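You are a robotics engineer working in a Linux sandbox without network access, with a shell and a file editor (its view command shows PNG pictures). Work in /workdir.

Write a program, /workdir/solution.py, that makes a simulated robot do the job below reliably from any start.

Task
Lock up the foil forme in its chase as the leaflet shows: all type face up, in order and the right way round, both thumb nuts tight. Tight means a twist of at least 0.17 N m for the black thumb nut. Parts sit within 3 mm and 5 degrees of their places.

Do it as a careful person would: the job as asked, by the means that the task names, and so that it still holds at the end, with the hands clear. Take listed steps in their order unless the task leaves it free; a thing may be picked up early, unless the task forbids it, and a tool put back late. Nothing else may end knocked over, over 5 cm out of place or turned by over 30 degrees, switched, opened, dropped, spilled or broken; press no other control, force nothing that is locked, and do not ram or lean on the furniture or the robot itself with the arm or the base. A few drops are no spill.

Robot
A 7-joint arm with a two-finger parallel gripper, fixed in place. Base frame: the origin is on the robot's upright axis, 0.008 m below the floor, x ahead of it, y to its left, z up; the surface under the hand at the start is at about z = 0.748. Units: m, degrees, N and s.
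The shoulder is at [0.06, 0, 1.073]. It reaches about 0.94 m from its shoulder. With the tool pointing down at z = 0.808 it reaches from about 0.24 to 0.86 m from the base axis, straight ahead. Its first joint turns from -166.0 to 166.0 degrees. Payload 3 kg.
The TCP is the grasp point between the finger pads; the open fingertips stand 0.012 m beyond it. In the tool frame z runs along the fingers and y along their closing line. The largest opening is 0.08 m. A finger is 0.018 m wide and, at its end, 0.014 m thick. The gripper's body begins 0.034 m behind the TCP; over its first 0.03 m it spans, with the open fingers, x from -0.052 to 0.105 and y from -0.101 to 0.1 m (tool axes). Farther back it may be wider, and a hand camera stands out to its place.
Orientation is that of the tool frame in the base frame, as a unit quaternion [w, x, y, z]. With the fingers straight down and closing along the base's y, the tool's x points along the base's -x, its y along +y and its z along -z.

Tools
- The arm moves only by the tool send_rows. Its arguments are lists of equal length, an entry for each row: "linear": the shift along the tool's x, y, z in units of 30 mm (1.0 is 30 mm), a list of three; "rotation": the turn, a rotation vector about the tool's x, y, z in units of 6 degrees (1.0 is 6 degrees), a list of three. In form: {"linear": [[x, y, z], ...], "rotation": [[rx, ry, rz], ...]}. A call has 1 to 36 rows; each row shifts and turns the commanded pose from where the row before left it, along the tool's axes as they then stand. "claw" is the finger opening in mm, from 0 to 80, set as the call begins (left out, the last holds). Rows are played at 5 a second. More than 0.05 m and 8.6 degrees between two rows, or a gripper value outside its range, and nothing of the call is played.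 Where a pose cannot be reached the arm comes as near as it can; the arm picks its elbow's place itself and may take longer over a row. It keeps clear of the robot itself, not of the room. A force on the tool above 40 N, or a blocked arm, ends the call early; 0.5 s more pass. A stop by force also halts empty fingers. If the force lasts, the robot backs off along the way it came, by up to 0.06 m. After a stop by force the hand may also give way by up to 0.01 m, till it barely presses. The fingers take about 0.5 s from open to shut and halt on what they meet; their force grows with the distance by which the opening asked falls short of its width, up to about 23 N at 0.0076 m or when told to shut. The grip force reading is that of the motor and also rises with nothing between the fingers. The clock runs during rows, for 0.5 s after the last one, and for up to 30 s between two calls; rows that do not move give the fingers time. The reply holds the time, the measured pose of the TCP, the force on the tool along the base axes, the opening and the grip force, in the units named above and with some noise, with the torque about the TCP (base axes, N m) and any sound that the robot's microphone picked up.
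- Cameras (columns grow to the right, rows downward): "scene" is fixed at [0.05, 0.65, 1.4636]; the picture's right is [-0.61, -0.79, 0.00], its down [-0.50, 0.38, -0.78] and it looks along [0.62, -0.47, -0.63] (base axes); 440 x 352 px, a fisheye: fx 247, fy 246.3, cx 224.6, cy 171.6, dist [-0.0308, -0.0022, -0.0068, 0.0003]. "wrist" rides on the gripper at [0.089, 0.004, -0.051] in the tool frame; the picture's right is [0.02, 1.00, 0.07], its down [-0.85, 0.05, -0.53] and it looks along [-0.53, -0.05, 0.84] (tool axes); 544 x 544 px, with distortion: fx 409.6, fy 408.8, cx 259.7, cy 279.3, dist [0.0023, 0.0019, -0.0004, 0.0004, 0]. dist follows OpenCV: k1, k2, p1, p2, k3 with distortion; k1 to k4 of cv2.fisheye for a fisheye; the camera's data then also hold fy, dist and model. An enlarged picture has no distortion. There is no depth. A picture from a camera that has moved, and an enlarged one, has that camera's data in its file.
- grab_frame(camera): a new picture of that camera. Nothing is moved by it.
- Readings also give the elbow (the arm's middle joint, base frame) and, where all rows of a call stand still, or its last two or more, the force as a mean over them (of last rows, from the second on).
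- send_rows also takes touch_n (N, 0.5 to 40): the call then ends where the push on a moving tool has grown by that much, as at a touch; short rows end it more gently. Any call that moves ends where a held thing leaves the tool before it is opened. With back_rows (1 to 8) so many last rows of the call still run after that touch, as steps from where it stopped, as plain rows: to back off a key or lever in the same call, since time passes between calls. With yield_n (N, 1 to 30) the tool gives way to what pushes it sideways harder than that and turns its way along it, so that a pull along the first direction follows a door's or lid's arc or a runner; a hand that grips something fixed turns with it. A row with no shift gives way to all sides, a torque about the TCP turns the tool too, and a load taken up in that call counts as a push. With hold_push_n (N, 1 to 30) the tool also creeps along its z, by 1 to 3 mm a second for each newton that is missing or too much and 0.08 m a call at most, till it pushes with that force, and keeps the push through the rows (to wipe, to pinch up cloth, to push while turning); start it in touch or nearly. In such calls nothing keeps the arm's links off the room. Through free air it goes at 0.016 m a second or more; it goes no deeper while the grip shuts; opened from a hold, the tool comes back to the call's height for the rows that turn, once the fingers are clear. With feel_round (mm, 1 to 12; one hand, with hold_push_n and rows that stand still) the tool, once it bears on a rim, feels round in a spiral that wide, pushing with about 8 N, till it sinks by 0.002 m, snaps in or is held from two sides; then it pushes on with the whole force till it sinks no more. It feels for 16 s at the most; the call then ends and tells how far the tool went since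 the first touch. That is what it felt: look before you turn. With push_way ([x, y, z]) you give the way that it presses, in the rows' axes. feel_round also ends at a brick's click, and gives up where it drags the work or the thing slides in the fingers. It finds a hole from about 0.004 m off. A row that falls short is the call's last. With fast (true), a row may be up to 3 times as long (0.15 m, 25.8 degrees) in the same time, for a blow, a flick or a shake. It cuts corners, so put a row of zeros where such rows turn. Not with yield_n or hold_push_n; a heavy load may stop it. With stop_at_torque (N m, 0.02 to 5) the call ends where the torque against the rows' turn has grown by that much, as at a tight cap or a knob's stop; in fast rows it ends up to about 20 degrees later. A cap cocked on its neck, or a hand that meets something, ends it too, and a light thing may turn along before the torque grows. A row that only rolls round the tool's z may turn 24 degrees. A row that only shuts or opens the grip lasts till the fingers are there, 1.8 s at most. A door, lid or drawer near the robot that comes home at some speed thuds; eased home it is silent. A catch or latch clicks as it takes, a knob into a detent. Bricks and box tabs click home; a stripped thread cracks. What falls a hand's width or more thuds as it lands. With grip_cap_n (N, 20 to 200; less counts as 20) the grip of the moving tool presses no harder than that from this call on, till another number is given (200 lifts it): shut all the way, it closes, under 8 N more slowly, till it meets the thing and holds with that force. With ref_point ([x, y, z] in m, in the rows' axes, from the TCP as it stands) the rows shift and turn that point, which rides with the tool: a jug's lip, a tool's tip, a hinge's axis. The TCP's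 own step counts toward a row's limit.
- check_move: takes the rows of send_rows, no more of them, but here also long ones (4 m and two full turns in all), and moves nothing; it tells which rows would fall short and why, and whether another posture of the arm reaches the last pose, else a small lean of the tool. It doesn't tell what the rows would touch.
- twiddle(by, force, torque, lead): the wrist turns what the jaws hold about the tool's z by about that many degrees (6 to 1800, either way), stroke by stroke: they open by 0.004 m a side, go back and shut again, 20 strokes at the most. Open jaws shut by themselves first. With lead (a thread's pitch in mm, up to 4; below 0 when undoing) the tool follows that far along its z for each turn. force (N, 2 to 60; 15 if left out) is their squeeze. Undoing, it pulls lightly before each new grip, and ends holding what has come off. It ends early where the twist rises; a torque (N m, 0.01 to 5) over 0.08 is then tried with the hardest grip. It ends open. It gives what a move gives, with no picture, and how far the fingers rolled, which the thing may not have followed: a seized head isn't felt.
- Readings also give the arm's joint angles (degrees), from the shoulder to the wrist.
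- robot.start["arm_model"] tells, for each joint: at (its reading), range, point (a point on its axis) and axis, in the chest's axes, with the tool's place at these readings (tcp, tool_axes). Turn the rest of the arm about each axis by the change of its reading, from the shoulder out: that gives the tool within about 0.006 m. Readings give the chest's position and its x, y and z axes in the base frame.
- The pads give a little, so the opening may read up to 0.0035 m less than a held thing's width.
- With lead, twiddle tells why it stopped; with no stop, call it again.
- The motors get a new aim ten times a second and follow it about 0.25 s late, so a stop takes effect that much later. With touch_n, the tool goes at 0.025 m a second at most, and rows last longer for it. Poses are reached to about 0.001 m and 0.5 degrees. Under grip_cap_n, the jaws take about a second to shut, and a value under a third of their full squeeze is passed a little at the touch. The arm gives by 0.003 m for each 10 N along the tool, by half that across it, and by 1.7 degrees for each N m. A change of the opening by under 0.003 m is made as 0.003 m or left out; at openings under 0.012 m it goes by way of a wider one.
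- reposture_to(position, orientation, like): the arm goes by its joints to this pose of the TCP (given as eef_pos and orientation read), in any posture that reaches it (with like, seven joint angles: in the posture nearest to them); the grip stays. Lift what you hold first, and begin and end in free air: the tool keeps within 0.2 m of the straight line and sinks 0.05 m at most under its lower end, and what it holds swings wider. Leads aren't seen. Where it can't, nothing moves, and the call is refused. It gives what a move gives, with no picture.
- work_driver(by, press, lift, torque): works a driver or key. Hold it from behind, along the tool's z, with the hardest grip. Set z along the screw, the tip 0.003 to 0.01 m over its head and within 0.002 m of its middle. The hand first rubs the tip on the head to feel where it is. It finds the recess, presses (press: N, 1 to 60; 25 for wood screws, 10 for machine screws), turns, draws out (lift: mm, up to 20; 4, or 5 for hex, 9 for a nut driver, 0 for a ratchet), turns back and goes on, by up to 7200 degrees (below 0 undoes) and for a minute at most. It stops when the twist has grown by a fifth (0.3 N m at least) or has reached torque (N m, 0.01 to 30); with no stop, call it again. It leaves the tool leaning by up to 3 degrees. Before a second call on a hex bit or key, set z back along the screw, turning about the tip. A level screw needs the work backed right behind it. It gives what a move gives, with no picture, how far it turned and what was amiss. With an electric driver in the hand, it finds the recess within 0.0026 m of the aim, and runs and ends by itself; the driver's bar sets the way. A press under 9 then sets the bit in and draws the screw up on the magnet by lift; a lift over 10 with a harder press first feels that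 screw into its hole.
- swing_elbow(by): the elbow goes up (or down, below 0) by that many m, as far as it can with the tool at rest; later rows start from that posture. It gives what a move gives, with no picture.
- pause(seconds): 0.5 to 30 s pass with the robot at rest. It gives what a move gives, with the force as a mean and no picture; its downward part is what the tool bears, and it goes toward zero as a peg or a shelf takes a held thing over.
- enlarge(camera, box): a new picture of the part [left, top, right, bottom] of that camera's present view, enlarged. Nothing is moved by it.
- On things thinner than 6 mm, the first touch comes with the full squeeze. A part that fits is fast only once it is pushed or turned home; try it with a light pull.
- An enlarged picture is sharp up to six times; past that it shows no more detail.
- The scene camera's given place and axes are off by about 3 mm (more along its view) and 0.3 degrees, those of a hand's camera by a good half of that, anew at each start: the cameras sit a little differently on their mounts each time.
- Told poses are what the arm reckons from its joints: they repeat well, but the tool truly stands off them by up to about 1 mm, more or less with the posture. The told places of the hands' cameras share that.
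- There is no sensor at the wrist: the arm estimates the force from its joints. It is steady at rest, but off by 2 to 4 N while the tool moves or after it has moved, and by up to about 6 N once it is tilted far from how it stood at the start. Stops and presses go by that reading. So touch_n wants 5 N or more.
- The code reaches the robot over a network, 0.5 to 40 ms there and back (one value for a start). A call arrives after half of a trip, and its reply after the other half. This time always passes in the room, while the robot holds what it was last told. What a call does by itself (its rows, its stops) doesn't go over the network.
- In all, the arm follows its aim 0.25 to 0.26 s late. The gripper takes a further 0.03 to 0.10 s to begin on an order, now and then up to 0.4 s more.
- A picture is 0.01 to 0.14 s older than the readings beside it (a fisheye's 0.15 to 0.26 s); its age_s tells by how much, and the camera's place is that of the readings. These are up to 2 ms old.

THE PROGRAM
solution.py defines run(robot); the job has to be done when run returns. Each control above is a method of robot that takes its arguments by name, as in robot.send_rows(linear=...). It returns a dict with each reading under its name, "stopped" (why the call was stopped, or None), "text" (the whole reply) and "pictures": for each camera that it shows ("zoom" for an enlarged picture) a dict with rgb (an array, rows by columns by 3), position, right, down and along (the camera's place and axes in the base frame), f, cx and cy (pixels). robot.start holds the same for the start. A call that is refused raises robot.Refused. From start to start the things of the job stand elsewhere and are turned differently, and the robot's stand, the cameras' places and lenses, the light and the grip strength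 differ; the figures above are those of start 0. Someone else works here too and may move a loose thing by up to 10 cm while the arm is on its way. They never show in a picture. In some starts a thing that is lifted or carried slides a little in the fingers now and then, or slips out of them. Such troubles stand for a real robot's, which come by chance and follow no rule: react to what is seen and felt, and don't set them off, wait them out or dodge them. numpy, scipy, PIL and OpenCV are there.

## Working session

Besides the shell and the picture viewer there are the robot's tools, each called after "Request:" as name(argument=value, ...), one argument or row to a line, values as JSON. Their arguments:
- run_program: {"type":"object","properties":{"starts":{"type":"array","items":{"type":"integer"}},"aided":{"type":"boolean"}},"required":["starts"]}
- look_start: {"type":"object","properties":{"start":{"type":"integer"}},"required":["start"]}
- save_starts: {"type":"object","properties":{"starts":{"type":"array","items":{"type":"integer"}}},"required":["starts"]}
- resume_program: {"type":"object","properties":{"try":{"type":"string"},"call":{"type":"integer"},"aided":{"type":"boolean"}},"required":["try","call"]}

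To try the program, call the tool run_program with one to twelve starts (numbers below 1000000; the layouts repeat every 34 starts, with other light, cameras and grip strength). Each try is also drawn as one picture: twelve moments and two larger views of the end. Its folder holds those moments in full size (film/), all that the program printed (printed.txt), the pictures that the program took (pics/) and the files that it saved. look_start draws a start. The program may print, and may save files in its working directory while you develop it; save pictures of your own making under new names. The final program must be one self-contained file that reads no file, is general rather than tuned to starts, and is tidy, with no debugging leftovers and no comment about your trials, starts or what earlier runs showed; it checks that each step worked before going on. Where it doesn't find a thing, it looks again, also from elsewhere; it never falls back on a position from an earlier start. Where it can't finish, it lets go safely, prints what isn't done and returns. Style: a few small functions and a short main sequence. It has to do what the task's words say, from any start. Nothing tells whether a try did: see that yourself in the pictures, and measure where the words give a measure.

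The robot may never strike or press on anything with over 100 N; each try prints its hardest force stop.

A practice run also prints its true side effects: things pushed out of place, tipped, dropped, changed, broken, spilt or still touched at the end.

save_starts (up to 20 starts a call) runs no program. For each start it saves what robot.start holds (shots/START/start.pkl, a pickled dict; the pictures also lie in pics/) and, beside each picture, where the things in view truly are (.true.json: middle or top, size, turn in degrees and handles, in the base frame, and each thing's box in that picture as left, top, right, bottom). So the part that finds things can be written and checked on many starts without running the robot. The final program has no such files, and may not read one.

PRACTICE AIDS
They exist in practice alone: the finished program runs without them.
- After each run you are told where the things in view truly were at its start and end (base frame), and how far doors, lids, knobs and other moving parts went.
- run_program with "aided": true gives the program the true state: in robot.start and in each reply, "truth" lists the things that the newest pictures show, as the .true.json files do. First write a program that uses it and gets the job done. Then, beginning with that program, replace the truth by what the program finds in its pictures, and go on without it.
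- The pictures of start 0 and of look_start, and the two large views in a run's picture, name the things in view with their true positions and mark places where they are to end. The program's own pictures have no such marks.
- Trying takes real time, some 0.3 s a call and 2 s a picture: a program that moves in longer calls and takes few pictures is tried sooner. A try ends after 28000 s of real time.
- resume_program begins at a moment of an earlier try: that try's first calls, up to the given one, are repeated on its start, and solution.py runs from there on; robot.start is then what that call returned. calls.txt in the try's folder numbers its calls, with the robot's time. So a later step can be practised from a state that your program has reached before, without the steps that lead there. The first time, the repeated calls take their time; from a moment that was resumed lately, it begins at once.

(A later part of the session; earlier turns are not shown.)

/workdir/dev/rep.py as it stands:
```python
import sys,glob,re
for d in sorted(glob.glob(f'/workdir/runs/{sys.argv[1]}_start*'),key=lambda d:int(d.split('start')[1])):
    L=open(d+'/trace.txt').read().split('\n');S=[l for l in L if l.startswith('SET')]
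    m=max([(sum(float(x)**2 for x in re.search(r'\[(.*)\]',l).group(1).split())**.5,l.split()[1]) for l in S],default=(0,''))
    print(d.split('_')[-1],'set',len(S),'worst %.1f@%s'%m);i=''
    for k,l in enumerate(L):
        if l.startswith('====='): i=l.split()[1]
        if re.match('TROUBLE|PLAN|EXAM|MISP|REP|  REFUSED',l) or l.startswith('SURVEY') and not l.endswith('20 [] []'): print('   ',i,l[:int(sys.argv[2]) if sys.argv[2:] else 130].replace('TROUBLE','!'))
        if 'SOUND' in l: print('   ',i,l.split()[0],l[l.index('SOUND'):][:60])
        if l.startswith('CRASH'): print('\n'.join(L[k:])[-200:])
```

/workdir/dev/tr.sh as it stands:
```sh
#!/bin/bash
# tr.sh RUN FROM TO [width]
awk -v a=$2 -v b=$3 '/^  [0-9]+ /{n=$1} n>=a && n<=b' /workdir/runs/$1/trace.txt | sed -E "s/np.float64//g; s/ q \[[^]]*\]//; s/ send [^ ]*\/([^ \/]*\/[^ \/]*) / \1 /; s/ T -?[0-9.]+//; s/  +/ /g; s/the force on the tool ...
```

```bash
cd /workdir; mkdir -p bak/s29 && cp src/*.py bak/s29/; cat > dev/r.sh <<'EOF'
#!/bin/bash
python /workdir/dev/rep.py $1 ${2:-95} | sed 's/array//; s/the held thing left the tool.*/LOST/; s/  */ /g; s/the force on the tool changed.*/touch/' | grep -v "EXAM.*face \[0 0 1\] lean 0 z 0 moved [0-5] " | awk '/^start/{n=0} n++<'${3:-22}
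EOF
chmod +x dev/r.sh; dev/r.sh 029; grep -h -A1 "feel_round" runs/029_start{3,10}/trace.txt | sed 's/  */ /g; s/ q \[[^]]*\]//' | cut -c1-220 | head -12
```

```text
start2 set 20 worst 1.0@8
 12 PLAN lifts flower tilts -0 -0
 15 PLAN drag green
 15 ! 610 <genexpr>/make_room/shift_part/see the green is not where it was thought to be
 15 ! 658 examine/circle/travel/go the arm fell short of its aim
 15 MISPLACED [14]
 16 MISPLACED [15, 14]
 17 MISPLACED [15]
start3 set 0 worst 0.0@
 REP (1.7, 0) 5 [ 0.46 -0.04 0. ] -0.7
 REP (0, 1.2) 5 [-0.07 0.01 0. ] 0.0
 REP (-1.5, -1.5) 5 [-0.1 -0.14 0. ] 0.0
 REP (2.2, 1.2) 5 [0.48 0.23 0. ] -0.3
 REP (0, -2) 5 [-0.06 0.55 0. ] -0.6
start10 set 0 worst 0.0@
 REP (1.7, 0) 5 [ 0.82 -0.68 0. ] -0.1
 REP (0, 1.2) 5 [ 0.73 -0.05 0. ] -0.1
 REP (-1.5, -1.5) 5 [-0.69 0.43 0. ] -0.1
 REP (2.2, 1.2) 5 [ 0.01 -0.44 0. ] -0.5
 REP (0, -2) 5 [ 0.7 -0.66 0. ] -0.2
start11 set 20 worst 1.2@16
 0 PLAN lifts red tilts -15 -15
 13 PLAN lifts rule tilts -15 -15
 15 PLAN drag green
 16 MISPLACED [15, 14]
 17 MISPLACED [15]
 17 PLAN lifts quoin tilts 30 30
start12 set 20 worst 1.5@7
 5 ! 265 fetch/pick the fingers missed the exit
 6 PLAN drag reglet
 13 PLAN lifts rule tilts -0 -0
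 16 MISPLACED [15, 14]
 17 MISPLACED [15]
start16 set 20 worst 1.1@7
 6 PLAN lifts reglet tilts -0 -0
 13 PLAN lifts rule tilts -0 -0
 14 ! 595 fetch/pick/go row 5: LOST
 16 MISPLACED [15, 14]
 17 MISPLACED [15]
 18 ! 812 fetch/travel/go row 6: LOST
start17 set 20 worst 1.3@3
 4 ! 230 fetch/pick the fingers missed the enter
 4 PLAN lifts enter tilts -0 -0
 11 PLAN lifts two tilts 30 30
 13 PLAN lifts rule tilts -0 -0
 16 MISPLACED [15, 14]
 17 MISPLACED [15]
start18 set 20 worst 1.3@14
 16 MISPLACED [15, 14]
 17 MISPLACED [15]
 17 ! 703 fetch/pick/go row 8: touch
 17 MISPLACED [15]
 17 PLAN lifts quoin tilts 15 15
start19 set 20 worst 1.3@15
 9 ! 389 fetch/travel/go row 10: LOST
 13 PLAN lifts rule tilts -30 -30
 15 PLAN lifts green tilts -15 -15
 16 MISPLACED [15, 14]
 17 MISPLACED [15]
 13 send lay_in 3 {'hold_push_n': 8, 'feel_round': 3} [519.2 226.1 765.3] F [-0.1 1.6 -2. ] T 0.04 w 59.8 g 20 STOP row 3: it sank and bears again, or is held from two sides; 
 {'stopped': 'stopped in row 3: it sank and bears again, or is held from two sides; the commanded pose is now the measured one', 't': 28.7, 'mean force': [0.07, 0.97, 3.27], 'torque': [-0.02, 0.08, 0.04], "joints allow a
--
 29 send lay_in 3 {'hold_push_n': 8, 'feel_round': 3} [518.2 226. 765.8] F [0.2 0.9 0.7] T -0.07 w 59.8 g 20 STOP row 3: it sank and bears again, or is held from two sides; 
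 {'stopped': 'stopped in row 3: it sank and bears again, or is held from two sides; the commanded pose is now the measured one', 't': 54.7, 'mean force': [0.68, 0.77, 4.31], 'torque': [-0.14, 0.11, -0.07], "joints allow 
--
 44 send lay_in 3 {'hold_push_n': 8, 'feel_round': 3} [520.2 226.9 765.8] F [0.7 1.1 1.7] T 0.05 w 59.8 g 20 STOP row 3: it sank and bears again, or is held from two sides; 
 {'stopped': 'stopped in row 3: it sank and bears again, or is held from two sides; the commanded pose is now the measured one', 't': 79.3, 'mean force': [1.3, 1.3, 4.28], 'torque': [-0.08, -0.03, 0.05], "joints allow a 
--
 59 send lay_in 3 {'hold_push_n': 8, 'feel_round': 3} [519.7 226.2 765.4] F [-1.5 1.3 1.3] T 0.10 w 59.8 g 20 STOP row 3: it sank and bears again, or is held from two sides; 
 {'stopped': 'stopped in row 3: it sank and bears again, or is held from two sides; the commanded pose is now the measured one', 't': 103.3, 'mean force': [-0.92, 1.1, 3.16], 'torque': [-0.04, -0.13, 0.1], "joints allow 
--
```

```bash
cd /workdir && ls runs/029_start18/film | tr '\n' ' '; dev/tr.sh 029_start2 606 610 | head -8; grep -B3 "TROUBLE 658" runs/029_start2/trace.txt | sed 's/  */ /g' | cut -c1-200; dev/tr.sh 029_start18 701 703;  grep -A12 "PLAN lifts quoin" runs/029_start18/trace.txt | grep "pick/claw" | cut -c1-120; for s in 2 11 12 16 17 18 19; do grep stop_at_torque runs/029_start$s/trace.txt | sed -E 's/.*g ([0-9]+) q.*STOP row ([0-9]+).*/g\1:r\2/; s/.*g ([0-9]+) q.*/g\1:none/' | tr '\n' ' '; echo; done
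```

```text
00_0s.png 01_54s.png 02_102s.png 03_179s.png 04_287s.png 05_442s.png 06_609s.png 07_793s.png 08_978s.png 09_1205s.png 10_1485s.png 11_1756s.png  606 drag/touch 12 {'touch_n': 6} [665.5 646.1 774.8] F [-1.7 -1.8 2. ] w 0.0 g 16 STOP row 10: the force on the tool changed
 607 shift_part/drag 30 [596.7 574. 774.5] F [-1.1 -0.3 3.1] w 0.0 g 16 
 608 drag/go 7 [596.7 574.1 811.2] F [-1.3 -1.4 -2.3] w 0.0 g 15 
 609 travel/go 8 [539.9 538. 850. ] F [-0.3 -0.6 -1. ] w 0.0 g 16 
 610 enlarge fetch/<genexpr>/make_room/shift_part/see/look {'box': [85, 72, 500, 488]}
fit green 0.19 moved [0.8 0.57 0. ] -1.8 vs true [0.92 3.93 1.34] 9.5
fit green 0.18 moved [-2.82 0.7 0. ] -2.0 vs true [0.77 4.03 1.34] 9.3
fit green 0.13 moved [1.73 0.55 0. ] -1.9 vs true [-1.6 3.41 1.34] 9.4
SURVEY 656 20 [] []
 657 send recover/look_again/<genexpr>/examine/circle/travel/go 36 [563.7 587.8 969.6] F [ 0.1 0. -2.6] T -0.02 w 79.6 g 0 q [ 33 47 27 69 -30 64 60] 
 658 send recover/look_again/<genexpr>/examine/circle/travel/go 4 [564.3 590.2 968.2] F [-0.5 -0.5 -2.1] T -0.05 w 79.6 g 0 q [ 33 48 27 68 -30 64 59] 
TROUBLE 658 examine/circle/travel/go the arm fell short of its aim
 701 enlarge fetch/pick/see/look {'box': [171, 175, 366, 369]}
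fit quoin 0.96 moved [-0.16 -0.59 0. ] 0.1 vs true None
 702 pick/go 6 {'claw': (64.50)} [393. 312.6 789.7] F [-1.1 -0.6 2. ] w 64.8 g 0 
 703 pick/go 10 {'touch_n': 9} [392.7 314.1 761.6] F [-0.5 0.5 -1.2] w 64.8 g 0 STOP row 8: the force on the tool changed by 
TROUBLE 703 fetch/pick/go row 8: touch
  767 send genexpr>/make_room/shift_part/<genexpr>/carry_over/pick/claw 4 {'claw': 0.0} [393.8 313.6 755.5] F [0.2 0.  1
g22:r6 g22:r7 g22:r3 g22:r3 
g30:r3 g30:r5 g30:r2 g30:r3 
g23:r4 g23:r4 g23:r6 g23:r5 
g37:r8 g37:r6 g37:r3 g37:r2 
g29:r2 g28:r3 g29:r2 g29:r2 
g24:r4 g24:r3 g24:r4 g24:r5 
g25:r4 g25:r3 g25:r5 g25:r4 
```

View /workdir/runs/029_start18/film.png

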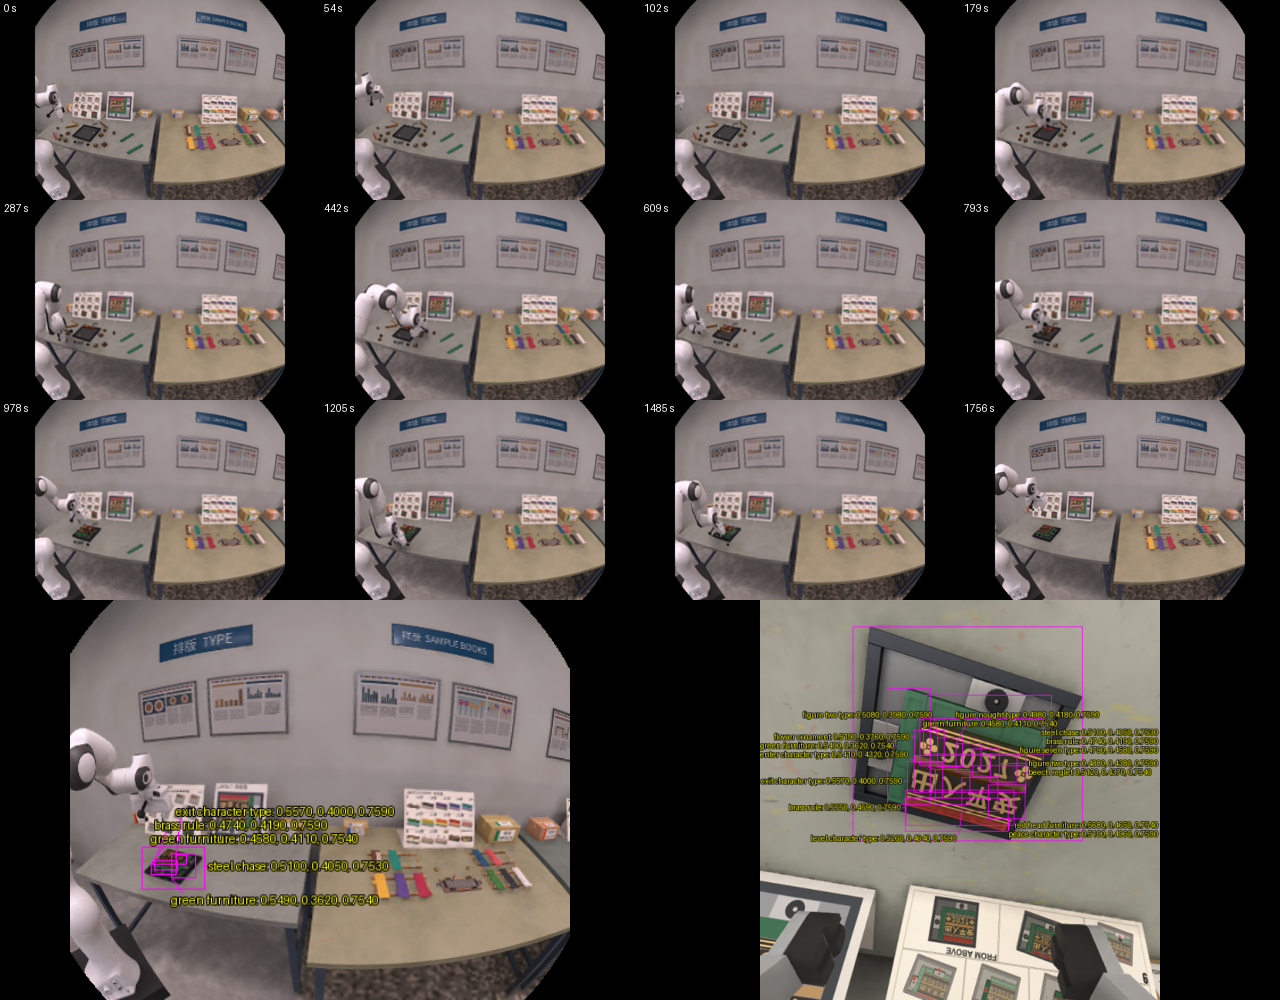

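```bash
cd /workdir && cat > dev/tw2.py <<'EOF'
import glob,re,sys,numpy as np
for d in sorted(glob.glob('/workdir/runs/%s_start*/trace.txt'%sys.argv[1])):
    R=[(l,float(re.search(r' T (\S+)',l).group(1)),float(re.search(r' w (\S+)',l).group(1)),int(re.search(r' g (\d+)',l).group(1))) for l in open(d) if 'tighten' in l and ' T ' in l]
    X=[(a[1]-b[1],a[2],a[3]) for a,b in zip(R,R[1:]) if "'claw': 34" in b[0] and a[3]>10]
    if X: X=np.array(X);print(d.split('/')[3],'g',int(np.median(X[:,2])),'max g',X[:,2].max(),'n',len(X),np.sort(X[:,0])[::-1][:9].round(2),'w',X[:,1].min(),X[:,1].max())
EOF
python dev/tw2.py '02[479]'; grep "REP" runs/026_start3/trace.txt | cut -c5-60 | tr '\n' ';'; grep -A1 twid runs/026_start3/trace.txt | tail -8 | grep stopped | cut -c1-400 | head -2
```

```text
024_start2 g 22 max g 23.0 n 148 [0.25 0.23 0.21 0.21 0.2  0.2  0.19 0.19 0.18] w 23.1 24.4
024_start3 g 20 max g 21.0 n 165 [0.23 0.2  0.18 0.18 0.18 0.18 0.17 0.17 0.17] w 23.5 24.3
024_start5 g 33 max g 34.0 n 44 [0.39 0.33 0.31 0.3  0.18 0.18 0.16 0.15 0.13] w 23.4 24.2
024_start7 g 43 max g 44.0 n 36 [0.38 0.37 0.21 0.2  0.19 0.13 0.12 0.09 0.09] w 23.2 24.0
027_start10 g 44 max g 45.0 n 34 [0.15 0.11 0.11 0.06 0.04 0.03 0.03 0.03 0.03] w 23.2 23.8
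027_start11 g 30 max g 30.0 n 35 [0.16 0.14 0.12 0.09 0.07 0.07 0.07 0.05 0.05] w 23.3 23.7
027_start12 g 23 max g 24.0 n 34 [0.07 0.06 0.06 0.06 0.06 0.04 0.03 0.02 0.01] w 23.6 24.0
027_start13 g 36 max g 36.0 n 34 [0.34 0.33 0.27 0.26 0.24 0.23 0.21 0.17 0.11] w 23.0 24.1
027_start15 g 38 max g 38.0 n 34 [0.37 0.34 0.29 0.21 0.13 0.11 0.07 0.06 0.05] w 23.2 24.1
027_start16 g 37 max g 37.0 n 34 [0.15 0.09 0.07 0.07 0.06 0.03 0.03 0.03 0.03] w 23.4 23.8
027_start9 g 38 max g 39.0 n 34 [0.24 0.22 0.18 0.18 0.16 0.15 0.09 0.06 0.05] w 23.1 24.1
029_start11 g 30 max g 31.0 n 34 [0.33 0.27 0.2  0.15 0.14 0.13 0.12 0.08 0.06] w 23.3 24.1
029_start12 g 23 max g 24.0 n 34 [0.14 0.13 0.07 0.06 0.05 0.04 0.03 0.03 0.03] w 23.6 24.0
029_start16 g 37 max g 38.0 n 34 [0.1  0.09 0.08 0.07 0.03 0.02 0.02 0.01 0.01] w 23.0 23.8
029_start17 g 29 max g 30.0 n 34 [0.32 0.29 0.25 0.24 0.23 0.18 0.16 0.13 0.12] w 23.4 24.2
029_start18 g 24 max g 25.0 n 34 [0.11 0.1  0.1  0.08 0.07 0.05 0.05 0.04 0.04] w 23.5 23.8
029_start19 g 25 max g 26.0 n 34 [0.16 0.15 0.1  0.09 0.07 0.07 0.06 0.06 0.05] w 23.4 23.8
029_start2 g 22 max g 23.0 n 34 [0.09 0.08 0.07 0.04 0.04 0.04 0.04 0.02 0.02] w 23.5 23.7
free 0.15 False 42;free 0.15 True 4;free 0.2 False 42;free 0.2 False 42;free 0.2 False 42;free 0.25 True 40;free 0.25 False 42;tw free 0.15 None 60.0 1 60;tw free 0.2 None 60.0 1 60;tw free 0.2 None 60.0 1 60;seated at 117;seated 0.2 True 3;seated 0.2 True 5;seated 0.25 True 6;seated 0.25 True 4;seated 0.3 True 8;seated 0.3 False 42;seated 0.35 False 41;seated 0.35 False 42;seated 0.4 False 41;seated 0.5 False 42;tw seated 0.17 the twist at the wrist rose to the torque;tw seated 0.2 None 60.0 3 63;tw seated 0.25 None 60.0 1 60;tw seated 0.3 None 60.0 1 60;tw seated 0.4 None 60.0 1 60;    {'stopped':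 None, 't': 459.4, 'mean force': [1.01, 1.95, -1.83], 'torque': [-0.21, 0.2, -0.06], 'fingers rolled': 60.0, 'strokes': 1}
    {'stopped': None, 't': 469.1, 'mean force': [-0.22, 2.43, -1.13], 'torque': [-0.09, 0.09, -0.01], 'fingers rolled': 60.0, 'strokes': 1}
```

```bash
cd /workdir && wc src/*.py && ls dev bak
```

```text
   84   261  2215 src/a1_head.py
  148  1122  8577 src/a2_things.py
  149   974  7696 src/b1_view.py
  149  1055  7831 src/b2_find.py
   58   351  3005 src/b3_room.py
  135  1046  8387 src/b4_fallen.py
  169  1053  8989 src/c_arm.py
  113   619  5018 src/d_survey.py
  205  1351 11571 src/e_bench.py
  330  2118 16211 src/f_handle.py
  286  1529 12568 src/g_job.py
 1826 11479 92068 total
bak:
s27
s29
src_0332
src_0355

dev:
base.py
cal.pkl
cal.py
collect.py
collect2.py
det.pkl
det.py
det2.py
det3.pkl
dr
ed.py
geo.py
glyphs.pkl
lib.py
meas.py
meas2.py
mont.py
obs.pkl
obs.py
r.sh
rep.py
sim.py
sim2.py
split.py
stats.py
tr.sh
trace.py
tw.py
tw2.py
x1.py
x2.py
x_drops.py
```

```bash
cd /workdir && cat src/a1_head.py src/a2_things.py src/c_arm.py
```

```text
"""Sets the foil forme in its chase, step by step as on the leaflet, and locks it up.

Lengths are in m and angles in degrees, unless a name or comment says otherwise.
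"""
import contextlib
import functools
import itertools
from dataclasses import dataclass, field, replace

import cv2
import numpy as np
from scipy import ndimage
from scipy.optimize import least_squares
from scipy.sparse import csgraph
from scipy.spatial import Delaunay, KDTree, distance
from scipy.spatial.transform import Rotation

MM = 0.001
UP = np.array([0.0, 0.0, 1.0])


class Trouble(Exception):
    """A step did not work."""


# ---------------------------------------------------------------- geometry

def unit(v):
    return v / np.linalg.norm(v, axis=-1, keepdims=True)


def wrap(angle, period=360.0):
    return (angle + period / 2) % period - period / 2


def turn(axis, angle):
    return Rotation.from_euler(axis, angle, degrees=True).as_matrix()


def heading(v):
    return np.degrees(np.arctan2(v[1], v[0]))


def level(angle):
    """The level unit vector with this heading."""
    return np.array([np.cos(np.radians(angle)), np.sin(np.radians(angle)), 0.0])


def tool_down(yaw, tilt=0.0):
    """Fingers down and camera looking toward yaw; tilt swings the fingertips that way."""
    return turn("z", yaw) @ turn("y", 180.0 - tilt)


@dataclass(eq=False)
class Pose:
    """A frame; a @ b is b, given in a's frame, seen from outside."""
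    pos: np.ndarray
    rot: np.ndarray

    def __matmul__(self, inner):
        return replace(inner, pos=self.world(inner.pos), rot=self.rot @ inner.rot)

    @property
    def inverse(self):
        return Pose(-self.pos @ self.rot, self.rot.T)

    @property
    def yaw(self):
        return heading(self.rot[:, 0])

    def world(self, points):
        return self.pos + np.asarray(points) @ self.rot.T

    def local(self, points):
        return (points - self.pos) @ self.rot

    def shifted(self, shift):
        return replace(self, pos=self.pos + shift)

    def slid(self, x, y, yaw=0.0, z=0.0):
        """The same, shifted (mm) along its own axes and turned."""
        return replace(self, pos=self.world(np.array([x, y, z]) * MM), rot=self.rot @ turn("z", yaw))


# ---------------------------------------------------------------- the things

# Length, width and height in mm. Faces of type and rules stand RELIEF above that.
SIZES = {"chase": (228, 204, 17), "red": (144, 18, 12), "green": (144, 24, 12), "reglet": (144, 12, 12),
         "rule": (144, 12, 21.3), "quoin": (59.5, 29.5, 12), "nut": (24, 24, 10),
         "peace": (36, 36, 21.3), "level": (36, 36, 21.3), "enter": (36, 36, 21.3), "exit": (36, 36, 21.3),
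         "flower": (28, 30, 21.3), "seven": (22, 30, 21.3), "two": (22, 30, 21.3), "nought": (22, 30, 21.3),
         "finger": (24, 30, 60), "palm": (44, 210, 64)}
RELIEF = 2 * MM
INSIDE = np.array([200.0, 176.0]) * MM
FLOOR = 8 * MM
STUDS = np.array([[-27.2, -72.6, 26.0], [84.6, 15.7, 26.0]]) * MM
BORES = {"quoin": 8 * MM, "nut": 6.5 * MM}
TYPE = ("peace", "level", "enter", "exit", "flower", "seven", "two", "nought")
# The turn after which a thing looks the same again.
SYMMETRY = {kind: 360 if kind in TYPE else 180 for kind in SIZES} | {"flower": 180, "nought": 180, "nut": 30}
LIES = Rotation.create_group("O").as_matrix().round()
# The bars' hue, how far it may be off, and their least saturation.
HUES = {"red": (-2, 14, 0.7), "green": (148, 25, 0.3), "reglet": (22, 18, 0.35), "rule": (42, 25, 0.3)}

# Outlines of the raised faces as they lie in the forme: x,y in 0.1 mm, the raised side to the left.
FACE_OUTLINES = {
    "peace": "-36,-9 29,-8 46,-28 46,-33 40,-38 -8,-52 -31,-26 / -140,113 -140,40 -105,39 -101,44 -97,79 -6,79 -4,77 "
             "-8,72 -8,63 7,34 3,28 -149,26 -150,-4 -147,-7 -86,-9 -71,-38 -49,-66 -54,-72 -142,-113 -143,-123 "
             "-140,-129 -122,-146 -112,-147 -83,-129 -16,-99 50,-131 114,-149 124,-149 144,-123 143,-116 62,-95 "
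             "41,-86 37,-79 103,-55 107,-51 107,-43 88,-21 84,-10 144,-6 148,1 148,26 57,29 35,69 34,77 97,79 100,76 "
             "103,40 110,37 134,37 141,44 141,108 137,114 30,115 27,122 35,135 34,142 16,149 -2,151 -26,115",
    "level": "69,110 75,104 55,62 45,32 45,20 62,10 22,8 20,105 24,109 / -24,110 -19,105 -19,10 -53,8 -51,12 -41,16 "
             "-40,25 -63,72 -74,105 -70,109 / -124,150 -132,144 -132,112 -113,109 -104,104 -112,99 -113,88 -75,9 "
             "-143,8 -150,2 -150,-30 -26,-32 -21,-35 -17,-148 15,-149 19,-146 20,-37 23,-33 146,-32 149,-29 149,1 "
             "143,8 79,9 91,48 110,90 108,98 97,105 131,111 132,144 125,150",
    "enter": "55,149 47,149 33,138 -2,101 -27,63 -68,-21 -89,-55 -120,-90 -150,-112 -133,-148 -121,-146 -99,-130 "
             "-67,-97 -40,-54 -6,12 28,-59 51,-91 80,-121 120,-149 130,-147 149,-129 149,-117 103,-85 71,-49 57,-27 "
             "34,24 23,66 42,91 70,116 68,132",
    "exit": "131,119 94,121 88,115 86,38 26,38 23,43 22,146 15,150 -15,150 -24,141 -24,40 -87,38 -90,43 -91,118 "
            "-102,122 -132,121 -137,114 -135,4 -128,0 -25,-1 -23,-86 -25,-95 -101,-94 -105,-89 -106,-7 -144,-5 "
            "-150,-11 -149,-146 -146,-149 -106,-149 -105,-137 -101,-132 147,-131 150,-122 150,-15 146,-6 112,-5 "
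            "103,-11 101,-95 27,-95 23,-89 23,-5 27,0 129,0 133,4",
    "flower": "14,-26 1,-29 -20,-26 -34,-36 -41,-49 -40,-82 -35,-91 -19,-103 -4,-106 13,-103 34,-86 40,-74 41,-60 "
              "34,-43 / -8,15 -15,8 -15,-7 -9,-13 1,-14 12,-5 14,3 3,15 / -80,41 -91,36 -106,16 -106,-14 -100,-26 "
              "-84,-38 -57,-40 -44,-34 -29,-17 -28,17 -41,33 -55,41 / 61,43 39,36 26,20 29,4 26,-19 42,-36 68,-41 "
              "84,-35 99,-21 105,-9 106,4 99,22 89,33 76,41 / -18,105 -27,100 -40,83 -41,51 -35,39 -19,27 -10,30 "
              "13,27 21,31 35,46 41,63 39,78 34,88 13,105 -3,108",
    "seven": "-79,120 -82,116 -82,92 -53,52 -29,-1 -18,-53 -14,-116 -11,-119 27,-118 30,-90 26,-52 16,-8 -3,41 "
             "-26,80 73,82 77,85 77,118 66,121",
    "two": "-25,115 -41,106 -62,81 -68,63 -68,35 -64,18 -38,-29 4,-76 2,-81 -7,-82 -73,-81 -80,-90 -80,-111 "
           "-72,-120 77,-119 79,-90 30,-46 -2,-9 -22,26 -26,52 -20,68 -10,78 4,84 28,80 54,59 61,59 79,74 80,86 "
           "61,104 39,115 20,120 -7,120",
    "nought": "-10,84 5,84 18,75 32,49 36,28 36,-27 33,-43 18,-74 5,-83 -13,-81 -23,-73 -35,-42 -38,-17 -38,15 -33,52 "
              "-25,72 / -16,119 -34,114 -50,104 -68,77 -79,34 -81,-16 -71,-69 -56,-96 -43,-108 -25,-116 11,-119 "
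              "31,-113 50,-98 68,-70 79,-25 79,29 67,74 48,101 32,114 12,120",
    "rule": "698,15 698,35 -698,35 -698,15 / 698,-35 698,-15 -698,-15 -698,-35",
}
FACES = {kind: [np.array([pair.split(",") for pair in loop.split()], float) * 0.1 * MM for loop in text.split("/")]
         for kind, text in FACE_OUTLINES.items()}
POCKETS = {kind: [np.array([(x - 19, -y), (x - 19, y), (x + 19, y), (x + 19, -y)]) * MM for x in (-46, 0, 46)]
           for kind, y in (("red", 5), ("green", 8))}


@dataclass(eq=False)
class Thing(Pose):
    """A block; pos is the middle of its underside. If it has fallen over, lie turns its own axes into these."""
    kind: str
    score: float = 0.0
    lie: np.ndarray = field(default_factory=lambda: np.eye(3))

    @property
    def size(self):
        return np.abs(self.lie) @ SIZES[self.kind] * MM

    @property
    def face_up(self):
        return self.lie[2, 2] > 0.5

    @property
    def lean(self):
        return np.degrees(np.arccos(min(self.rot[2, 2], 1.0)))

    @property
    def guessed(self):
        """The same, marked as not yet seen there."""
        return replace(self, score=0.0)

    @property
    def height(self):
        return self.size[2] + RELIEF * (self.kind in FACES and self.face_up)

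    @property
    def top(self):
        return self.world(self.size * UP)

    @property
    def middle(self):
        return self.world(self.size * UP / 2)

    def lying(self, lie):
        """The same block, with another of its sides counted as the underside."""
        other = replace(self, rot=self.rot @ self.lie @ lie.T, lie=lie)
        return other.shifted(self.middle - other.middle)

    def on_lowest_side(self):
        return self.lying(max(LIES, key=lambda lie: (self.rot @ self.lie)[2] @ lie[2] + 1e-6 * lie[0, 0]))

    def fallen_flat(self):
        """The block after it has dropped flat about its lowest corner."""
        leaning = self.on_lowest_side()
        flat = replace(leaning, rot=Rotation.align_vectors([UP], [leaning.rot[:, 2]])[0].as_matrix() @ leaning.rot)
        lowest = leaning.corners()[:, 2].argmin()
        return flat.shifted(leaning.corners()[lowest] - flat.corners()[lowest])

    def resting_on(self, point):
        """The block with its middle over a point and its lowest corner at that height."""
        return self.shifted(point - np.r_[self.middle[:2], self.corners()[:, 2].min()])

    def corners(self, margin=0.0):
        signs = np.array(list(itertools.product((-0.5, 0.5), (-0.5, 0.5), (0, 1))))
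        return self.world(signs * (self.size + [2 * margin, 2 * margin, 0]))

    def skin(self):
        """Points all over the top, and below it on a tall thing; of the chase, on its frame and studs."""
        x, y = (np.linspace(-side / 2, side / 2, int(side / 0.004) + 2) for side in self.size[:2])
        points = np.stack(np.meshgrid(x, y, np.arange(self.height, 0.0, -0.025 if self.height < 0.05 else -0.006)), -1).reshape(-1, 3)
        if self.kind == "chase":
            frame = points[np.any(np.abs(points[:, :2]) > INSIDE / 2, axis=1)]
            points = np.vstack([frame, np.clip(frame, [*-INSIDE / 2, 0], [*INSIDE / 2, 1])] +
                               [STUDS + 3 * MM * level(angle) for angle in range(0, 360, 45)])
        return self.world(points)

    def distance(self, points):
        """How far points lie outside the outline, seen from above."""
        return (np.abs(self.local(points)[..., :2]) - self.size[:2] / 2).max(-1)

    def top_at(self, points):
        """The height of the top at points that lie well within its outline; elsewhere zero."""
        top = np.full(points.shape[:-1], self.corners()[1::2, 2].min())
        if self.kind == "chase":
            top[np.all(np.abs(self.local(points)[..., :2]) < INSIDE / 2 + 0.002, -1)] = self.pos[2] + FLOOR
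        return top * (self.distance(points) < -0.002)

    def hides(self, points, eye):
        """Which points lie behind this block, seen from eye."""
        start = self.local(eye)
        way = self.local(points) - start + 1e-12
        near, far = (self.size * [-0.5, -0.5, 0] - start) / way, (self.size * [0.5, 0.5, 1] - start) / way
        enter, leave = np.minimum(near, far).max(-1), np.maximum(near, far).min(-1)
        return (enter < leave) & (enter < 1.003) & (leave > 0)


# ---------------------------------------------------------------- the arm

FINGERTIP = 0.012
SHUT, WIDEST = 0.007, 0.08
UPPER_ARM, FOREARM = 0.327, 0.393
# Boxes in the tool frame (low and high corner, mm). A finger's y counts from its pad; the rest has a margin.
FINGER_BOXES = np.array([[(-9, 0, -6), (9, 14, 12)], [(-10, 0, -15), (10, 19, -6)], [(-11, 0, -36), (11, 27, -15)]])
HAND_BOXES = np.array([[(-26, -106, -150), (26, 106, -32)], [(-57, -26, -95), (0, 26, -41)],
                       [(0, -32, -105), (117, 32, -44)], [(-80, -80, -300), (80, 80, -105)]])


def finger_blocks(pose, gap):
    """The parts of the hand that get into its camera's way."""
    return [Thing(pose.world([0.0, side * (gap / 2 + 0.014), -0.046]), pose.rot, "finger") for side in (-1, 1)] + [
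        Thing(pose.world([0.0, 0.0, -0.1]), pose.rot, "palm")]


def hand_boxes(gap):
    return np.vstack([FINGER_BOXES * MM + [0.0, gap / 2, 0.0], HAND_BOXES * MM])


def hand_clearance(points, pose, gap):
    """How far the hand stays from the nearest of the points."""
    local = pose.local(points)
    local[:, 1] = np.abs(local[:, 1])
    local = local[(local[:, 1] < 0.13) & (np.abs(local[:, 0]) < 0.14) & (local[:, 2] < 0.03), None]
    boxes = hand_boxes(gap)
    return np.maximum(boxes[:, 0] - local, local - boxes[:, 1]).max(-1).min(initial=0.02)


def hand_bottom(pose, gap):
    """The height of the hand's lowest corner."""
    slope = np.array([pose.rot[2, 0], -abs(pose.rot[2, 1]), pose.rot[2, 2]])
    return pose.pos[2] + (hand_boxes(gap) * slope).min(1).sum(1).min()


class Arm:
    """Straight moves, reach and pictures from the hand camera."""

    def __init__(self, robot):
        self.robot = robot
        self.state = robot.pause(seconds=0.5)
        self.shoulder = np.array(self.state["chest position"]) + [0.06, 0.0, 0.0]
        self.camera_error = np.zeros(6)
        self.lens = robot.grab_frame(camera="wrist")["pictures"]["wrist"]
        view = View(self.lens, self.camera_error)
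        self.mount = self.pose.inverse @ Pose(view.eye, view.axes)

    @property
    def pose(self):
        turned = Rotation.from_quat(np.roll(self.state["orientation"], -1))
        return Pose(np.array(self.state["eef_pos"]), turned.as_matrix())

    @property
    def gap(self):
        return self.state["gripper_width"]

    def bearing(self, point):
        return heading(point - self.shoulder)

    def wrist(self, pose):
        """What a tool pose needs: the last joint's angle, the wrist's distance from the shoulder, and its bend."""
        back = heading(pose.local(self.shoulder))
        joint = pose.world(0.088 * level(back) - 0.207 * UP) - self.shoulder
        stretch = np.linalg.norm(joint)
        fold = np.arccos(min((FOREARM ** 2 + stretch ** 2 - UPPER_ARM ** 2) / (2 * FOREARM * stretch), 1.0))
        bend = np.arctan2(-pose.rot[2, 2], pose.rot[:, 2] @ level(heading(joint))) + np.arcsin(joint[2] / stretch) - fold
        return wrap(45.0 - back) - 45.0, stretch, np.degrees(bend)

    def reaches(self, pose, least_bend=7.0):
        roll, stretch, bend = self.wrist(pose)
        sideways = abs(pose.rot[:, 2] @ level(self.bearing(pose.pos) + 90.0))
        return abs(roll + 45.0) < 156.0 - 50.0 * sideways and stretch < 0.716 and bend > least_bend

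    def upright(self, pose):
        """The pose with the fingers swung straight down, at the same height and well within reach."""
        far = np.linalg.norm((pose.pos - self.shoulder)[:2]) - 0.75
        return Pose(pose.pos - max(far, 0.0) * level(self.bearing(pose.pos)), tool_down(pose.yaw + 180.0))

    def play(self, poses, **options):
        """Plays the poses as rows. True if they were stopped on the way."""
        steps = [a.inverse @ b for a, b in zip([self.pose] + poses, poses)]
        linear = [(step.pos / 0.03).tolist() for step in steps]
        rotation = [(Rotation.from_matrix(step.rot).as_rotvec(degrees=True) / 6).tolist() for step in steps]
        for k in range(0, len(poses), 36):
            self.state = self.robot.send_rows(linear=linear[k:k + 36], rotation=rotation[k:k + 36], **options)
            if self.state["stopped"]:
                return True
        return False

    def line(self, start, goal, step):
        """Poses along the straight way, with the hand turning the way that its last joint allows."""
        over = turn("y", 180.0)
        first, final = (Rotation.from_matrix(pose.rot @ over).as_euler("ZYX", degrees=True) for pose in (start, goal))
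        change = final - first
        change[0] -= 360.0 * round((change[0] + self.wrist(goal)[0] - self.wrist(start)[0]) / 360.0)
        length, angle = np.linalg.norm(goal.pos - start.pos), np.hypot(change[0], np.abs(change[1:]).sum())
        # The arm lands best from a short last row, but skips rows of about a millimetre.
        last = 1.0 / max(length / 0.0026, angle / 1.5, 1.0)
        rows = int(np.ceil(max(length / step, angle / 8.0) * (1.0 - last)))
        shares = list(np.linspace(0.0, 1.0 - last, rows + 1)[1:]) + [1.0]
        return [Pose(start.pos + (goal.pos - start.pos) * s, turn("ZYX", first + change * s) @ over) for s in shares]

    def move(self, *goals, step=0.03, **options):
        """Goes straight from pose to pose and settles at the last. True if it was stopped on the way."""
        poses = [pose for start, goal in zip((self.pose,) + goals, goals) for pose in self.line(start, goal, step)]
        return self.play(poses + [goals[-1]] * 2, **options)

    def go(self, *goals, **options):
        """A move that has to arrive."""
        if self.move(*goals, **options):
            raise Trouble(f"the arm was stopped on its way: {self.state['stopped']}")
        miss = goals[-1].inverse @ self.pose
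        if np.linalg.norm(miss.pos) > 0.006 or Rotation.from_matrix(miss.rot).magnitude() > np.radians(3):
            raise Trouble("the arm fell short of its aim")

    def touch(self, pose, way, before=0.004, beyond=0.003):
        """Comes up to a pose along a way, slowly at the end, and goes on till it touches. True if it did."""
        if self.move(pose.shifted(-before * way), step=0.005, touch_n=9):
            return True
        creep = [pose.shifted(depth * way) for depth in np.arange(1.1 * MM - before, beyond + MM, 1.1 * MM)]
        return self.play(creep + creep[-1:] * 2, touch_n=6)

    def swing(self, pose):
        """Goes through free air to a pose, with the elbow up. False if it can't get there."""
        like = [self.bearing(pose.pos), 15.0, 0.0, 110.0, 0.0, 60.0, self.wrist(pose)[0]]
        try:
            self.robot.reposture_to(position=pose.pos.tolist(), like=[float(angle) for angle in like],
                                    orientation=np.roll(Rotation.from_matrix(pose.rot).as_quat(), 1).tolist())
        except self.robot.Refused:
            return False
        self.state = self.robot.pause(seconds=0.5)
        return True

    def lift_elbow(self, height):
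        """Brings the elbow back up; if it has gone far round, by a swing at a safe height."""
        drift = abs(self.state["joint angles"][2])
        if drift > 80.0:
            self.move(self.pose.shifted(max(height - self.pose.pos[2], 0.0) * UP))
            self.swing(self.pose.shifted(0.04 * level(self.bearing(self.pose.pos))))
        elif drift > 45.0:
            self.state = self.robot.swing_elbow(by=0.2)

    def claw(self, gap):
        self.play([self.pose] * 4, claw=float(np.clip(gap / MM, 0.0, 80.0)))

    def camera_pose(self, eye, yaw, pitch):
        """The tool pose that puts the camera at eye, looking pitch from straight down toward yaw."""
        own_pitch = np.degrees(np.arctan2(-self.mount.rot[0, 2], self.mount.rot[2, 2]))
        rot = tool_down(yaw, pitch - own_pitch)
        return Pose(eye - rot @ self.mount.pos, rot)

    def viewpoint(self, target, rot, distance):
        """The tool pose with that turn from which the camera sees target clear of the fingers."""
        return Pose(target - rot @ self.mount.world(distance * np.array([0.0, -0.2, 1.0])), rot)

    def look(self, points=None):
        """A picture from the hand; with points, an enlarged one of the region around them."""
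        fingers = finger_blocks(self.pose, self.gap)
        if points is None:
            return View(self.robot.grab_frame(camera="wrist")["pictures"]["wrist"], self.camera_error, fingers)
        camera = self.pose @ self.mount
        now = dict(self.lens, position=camera.pos, **dict(zip(("right", "down", "along"), camera.rot.T)))
        size = len(self.lens["rgb"])
        pixels = np.clip(View(now, self.camera_error).project(points), 0, size)
        half = np.clip(np.ptp(pixels, axis=0).max() / 2, size / 12, size / 2)
        middle = np.clip((pixels.min(0) + pixels.max(0)) / 2, half, size - half)
        box = [int(round(edge)) for edge in (*(middle - half), *(middle + half))]
        return View(self.robot.enlarge(camera="wrist", box=box)["pictures"]["zoom"], self.camera_error, fingers)
```

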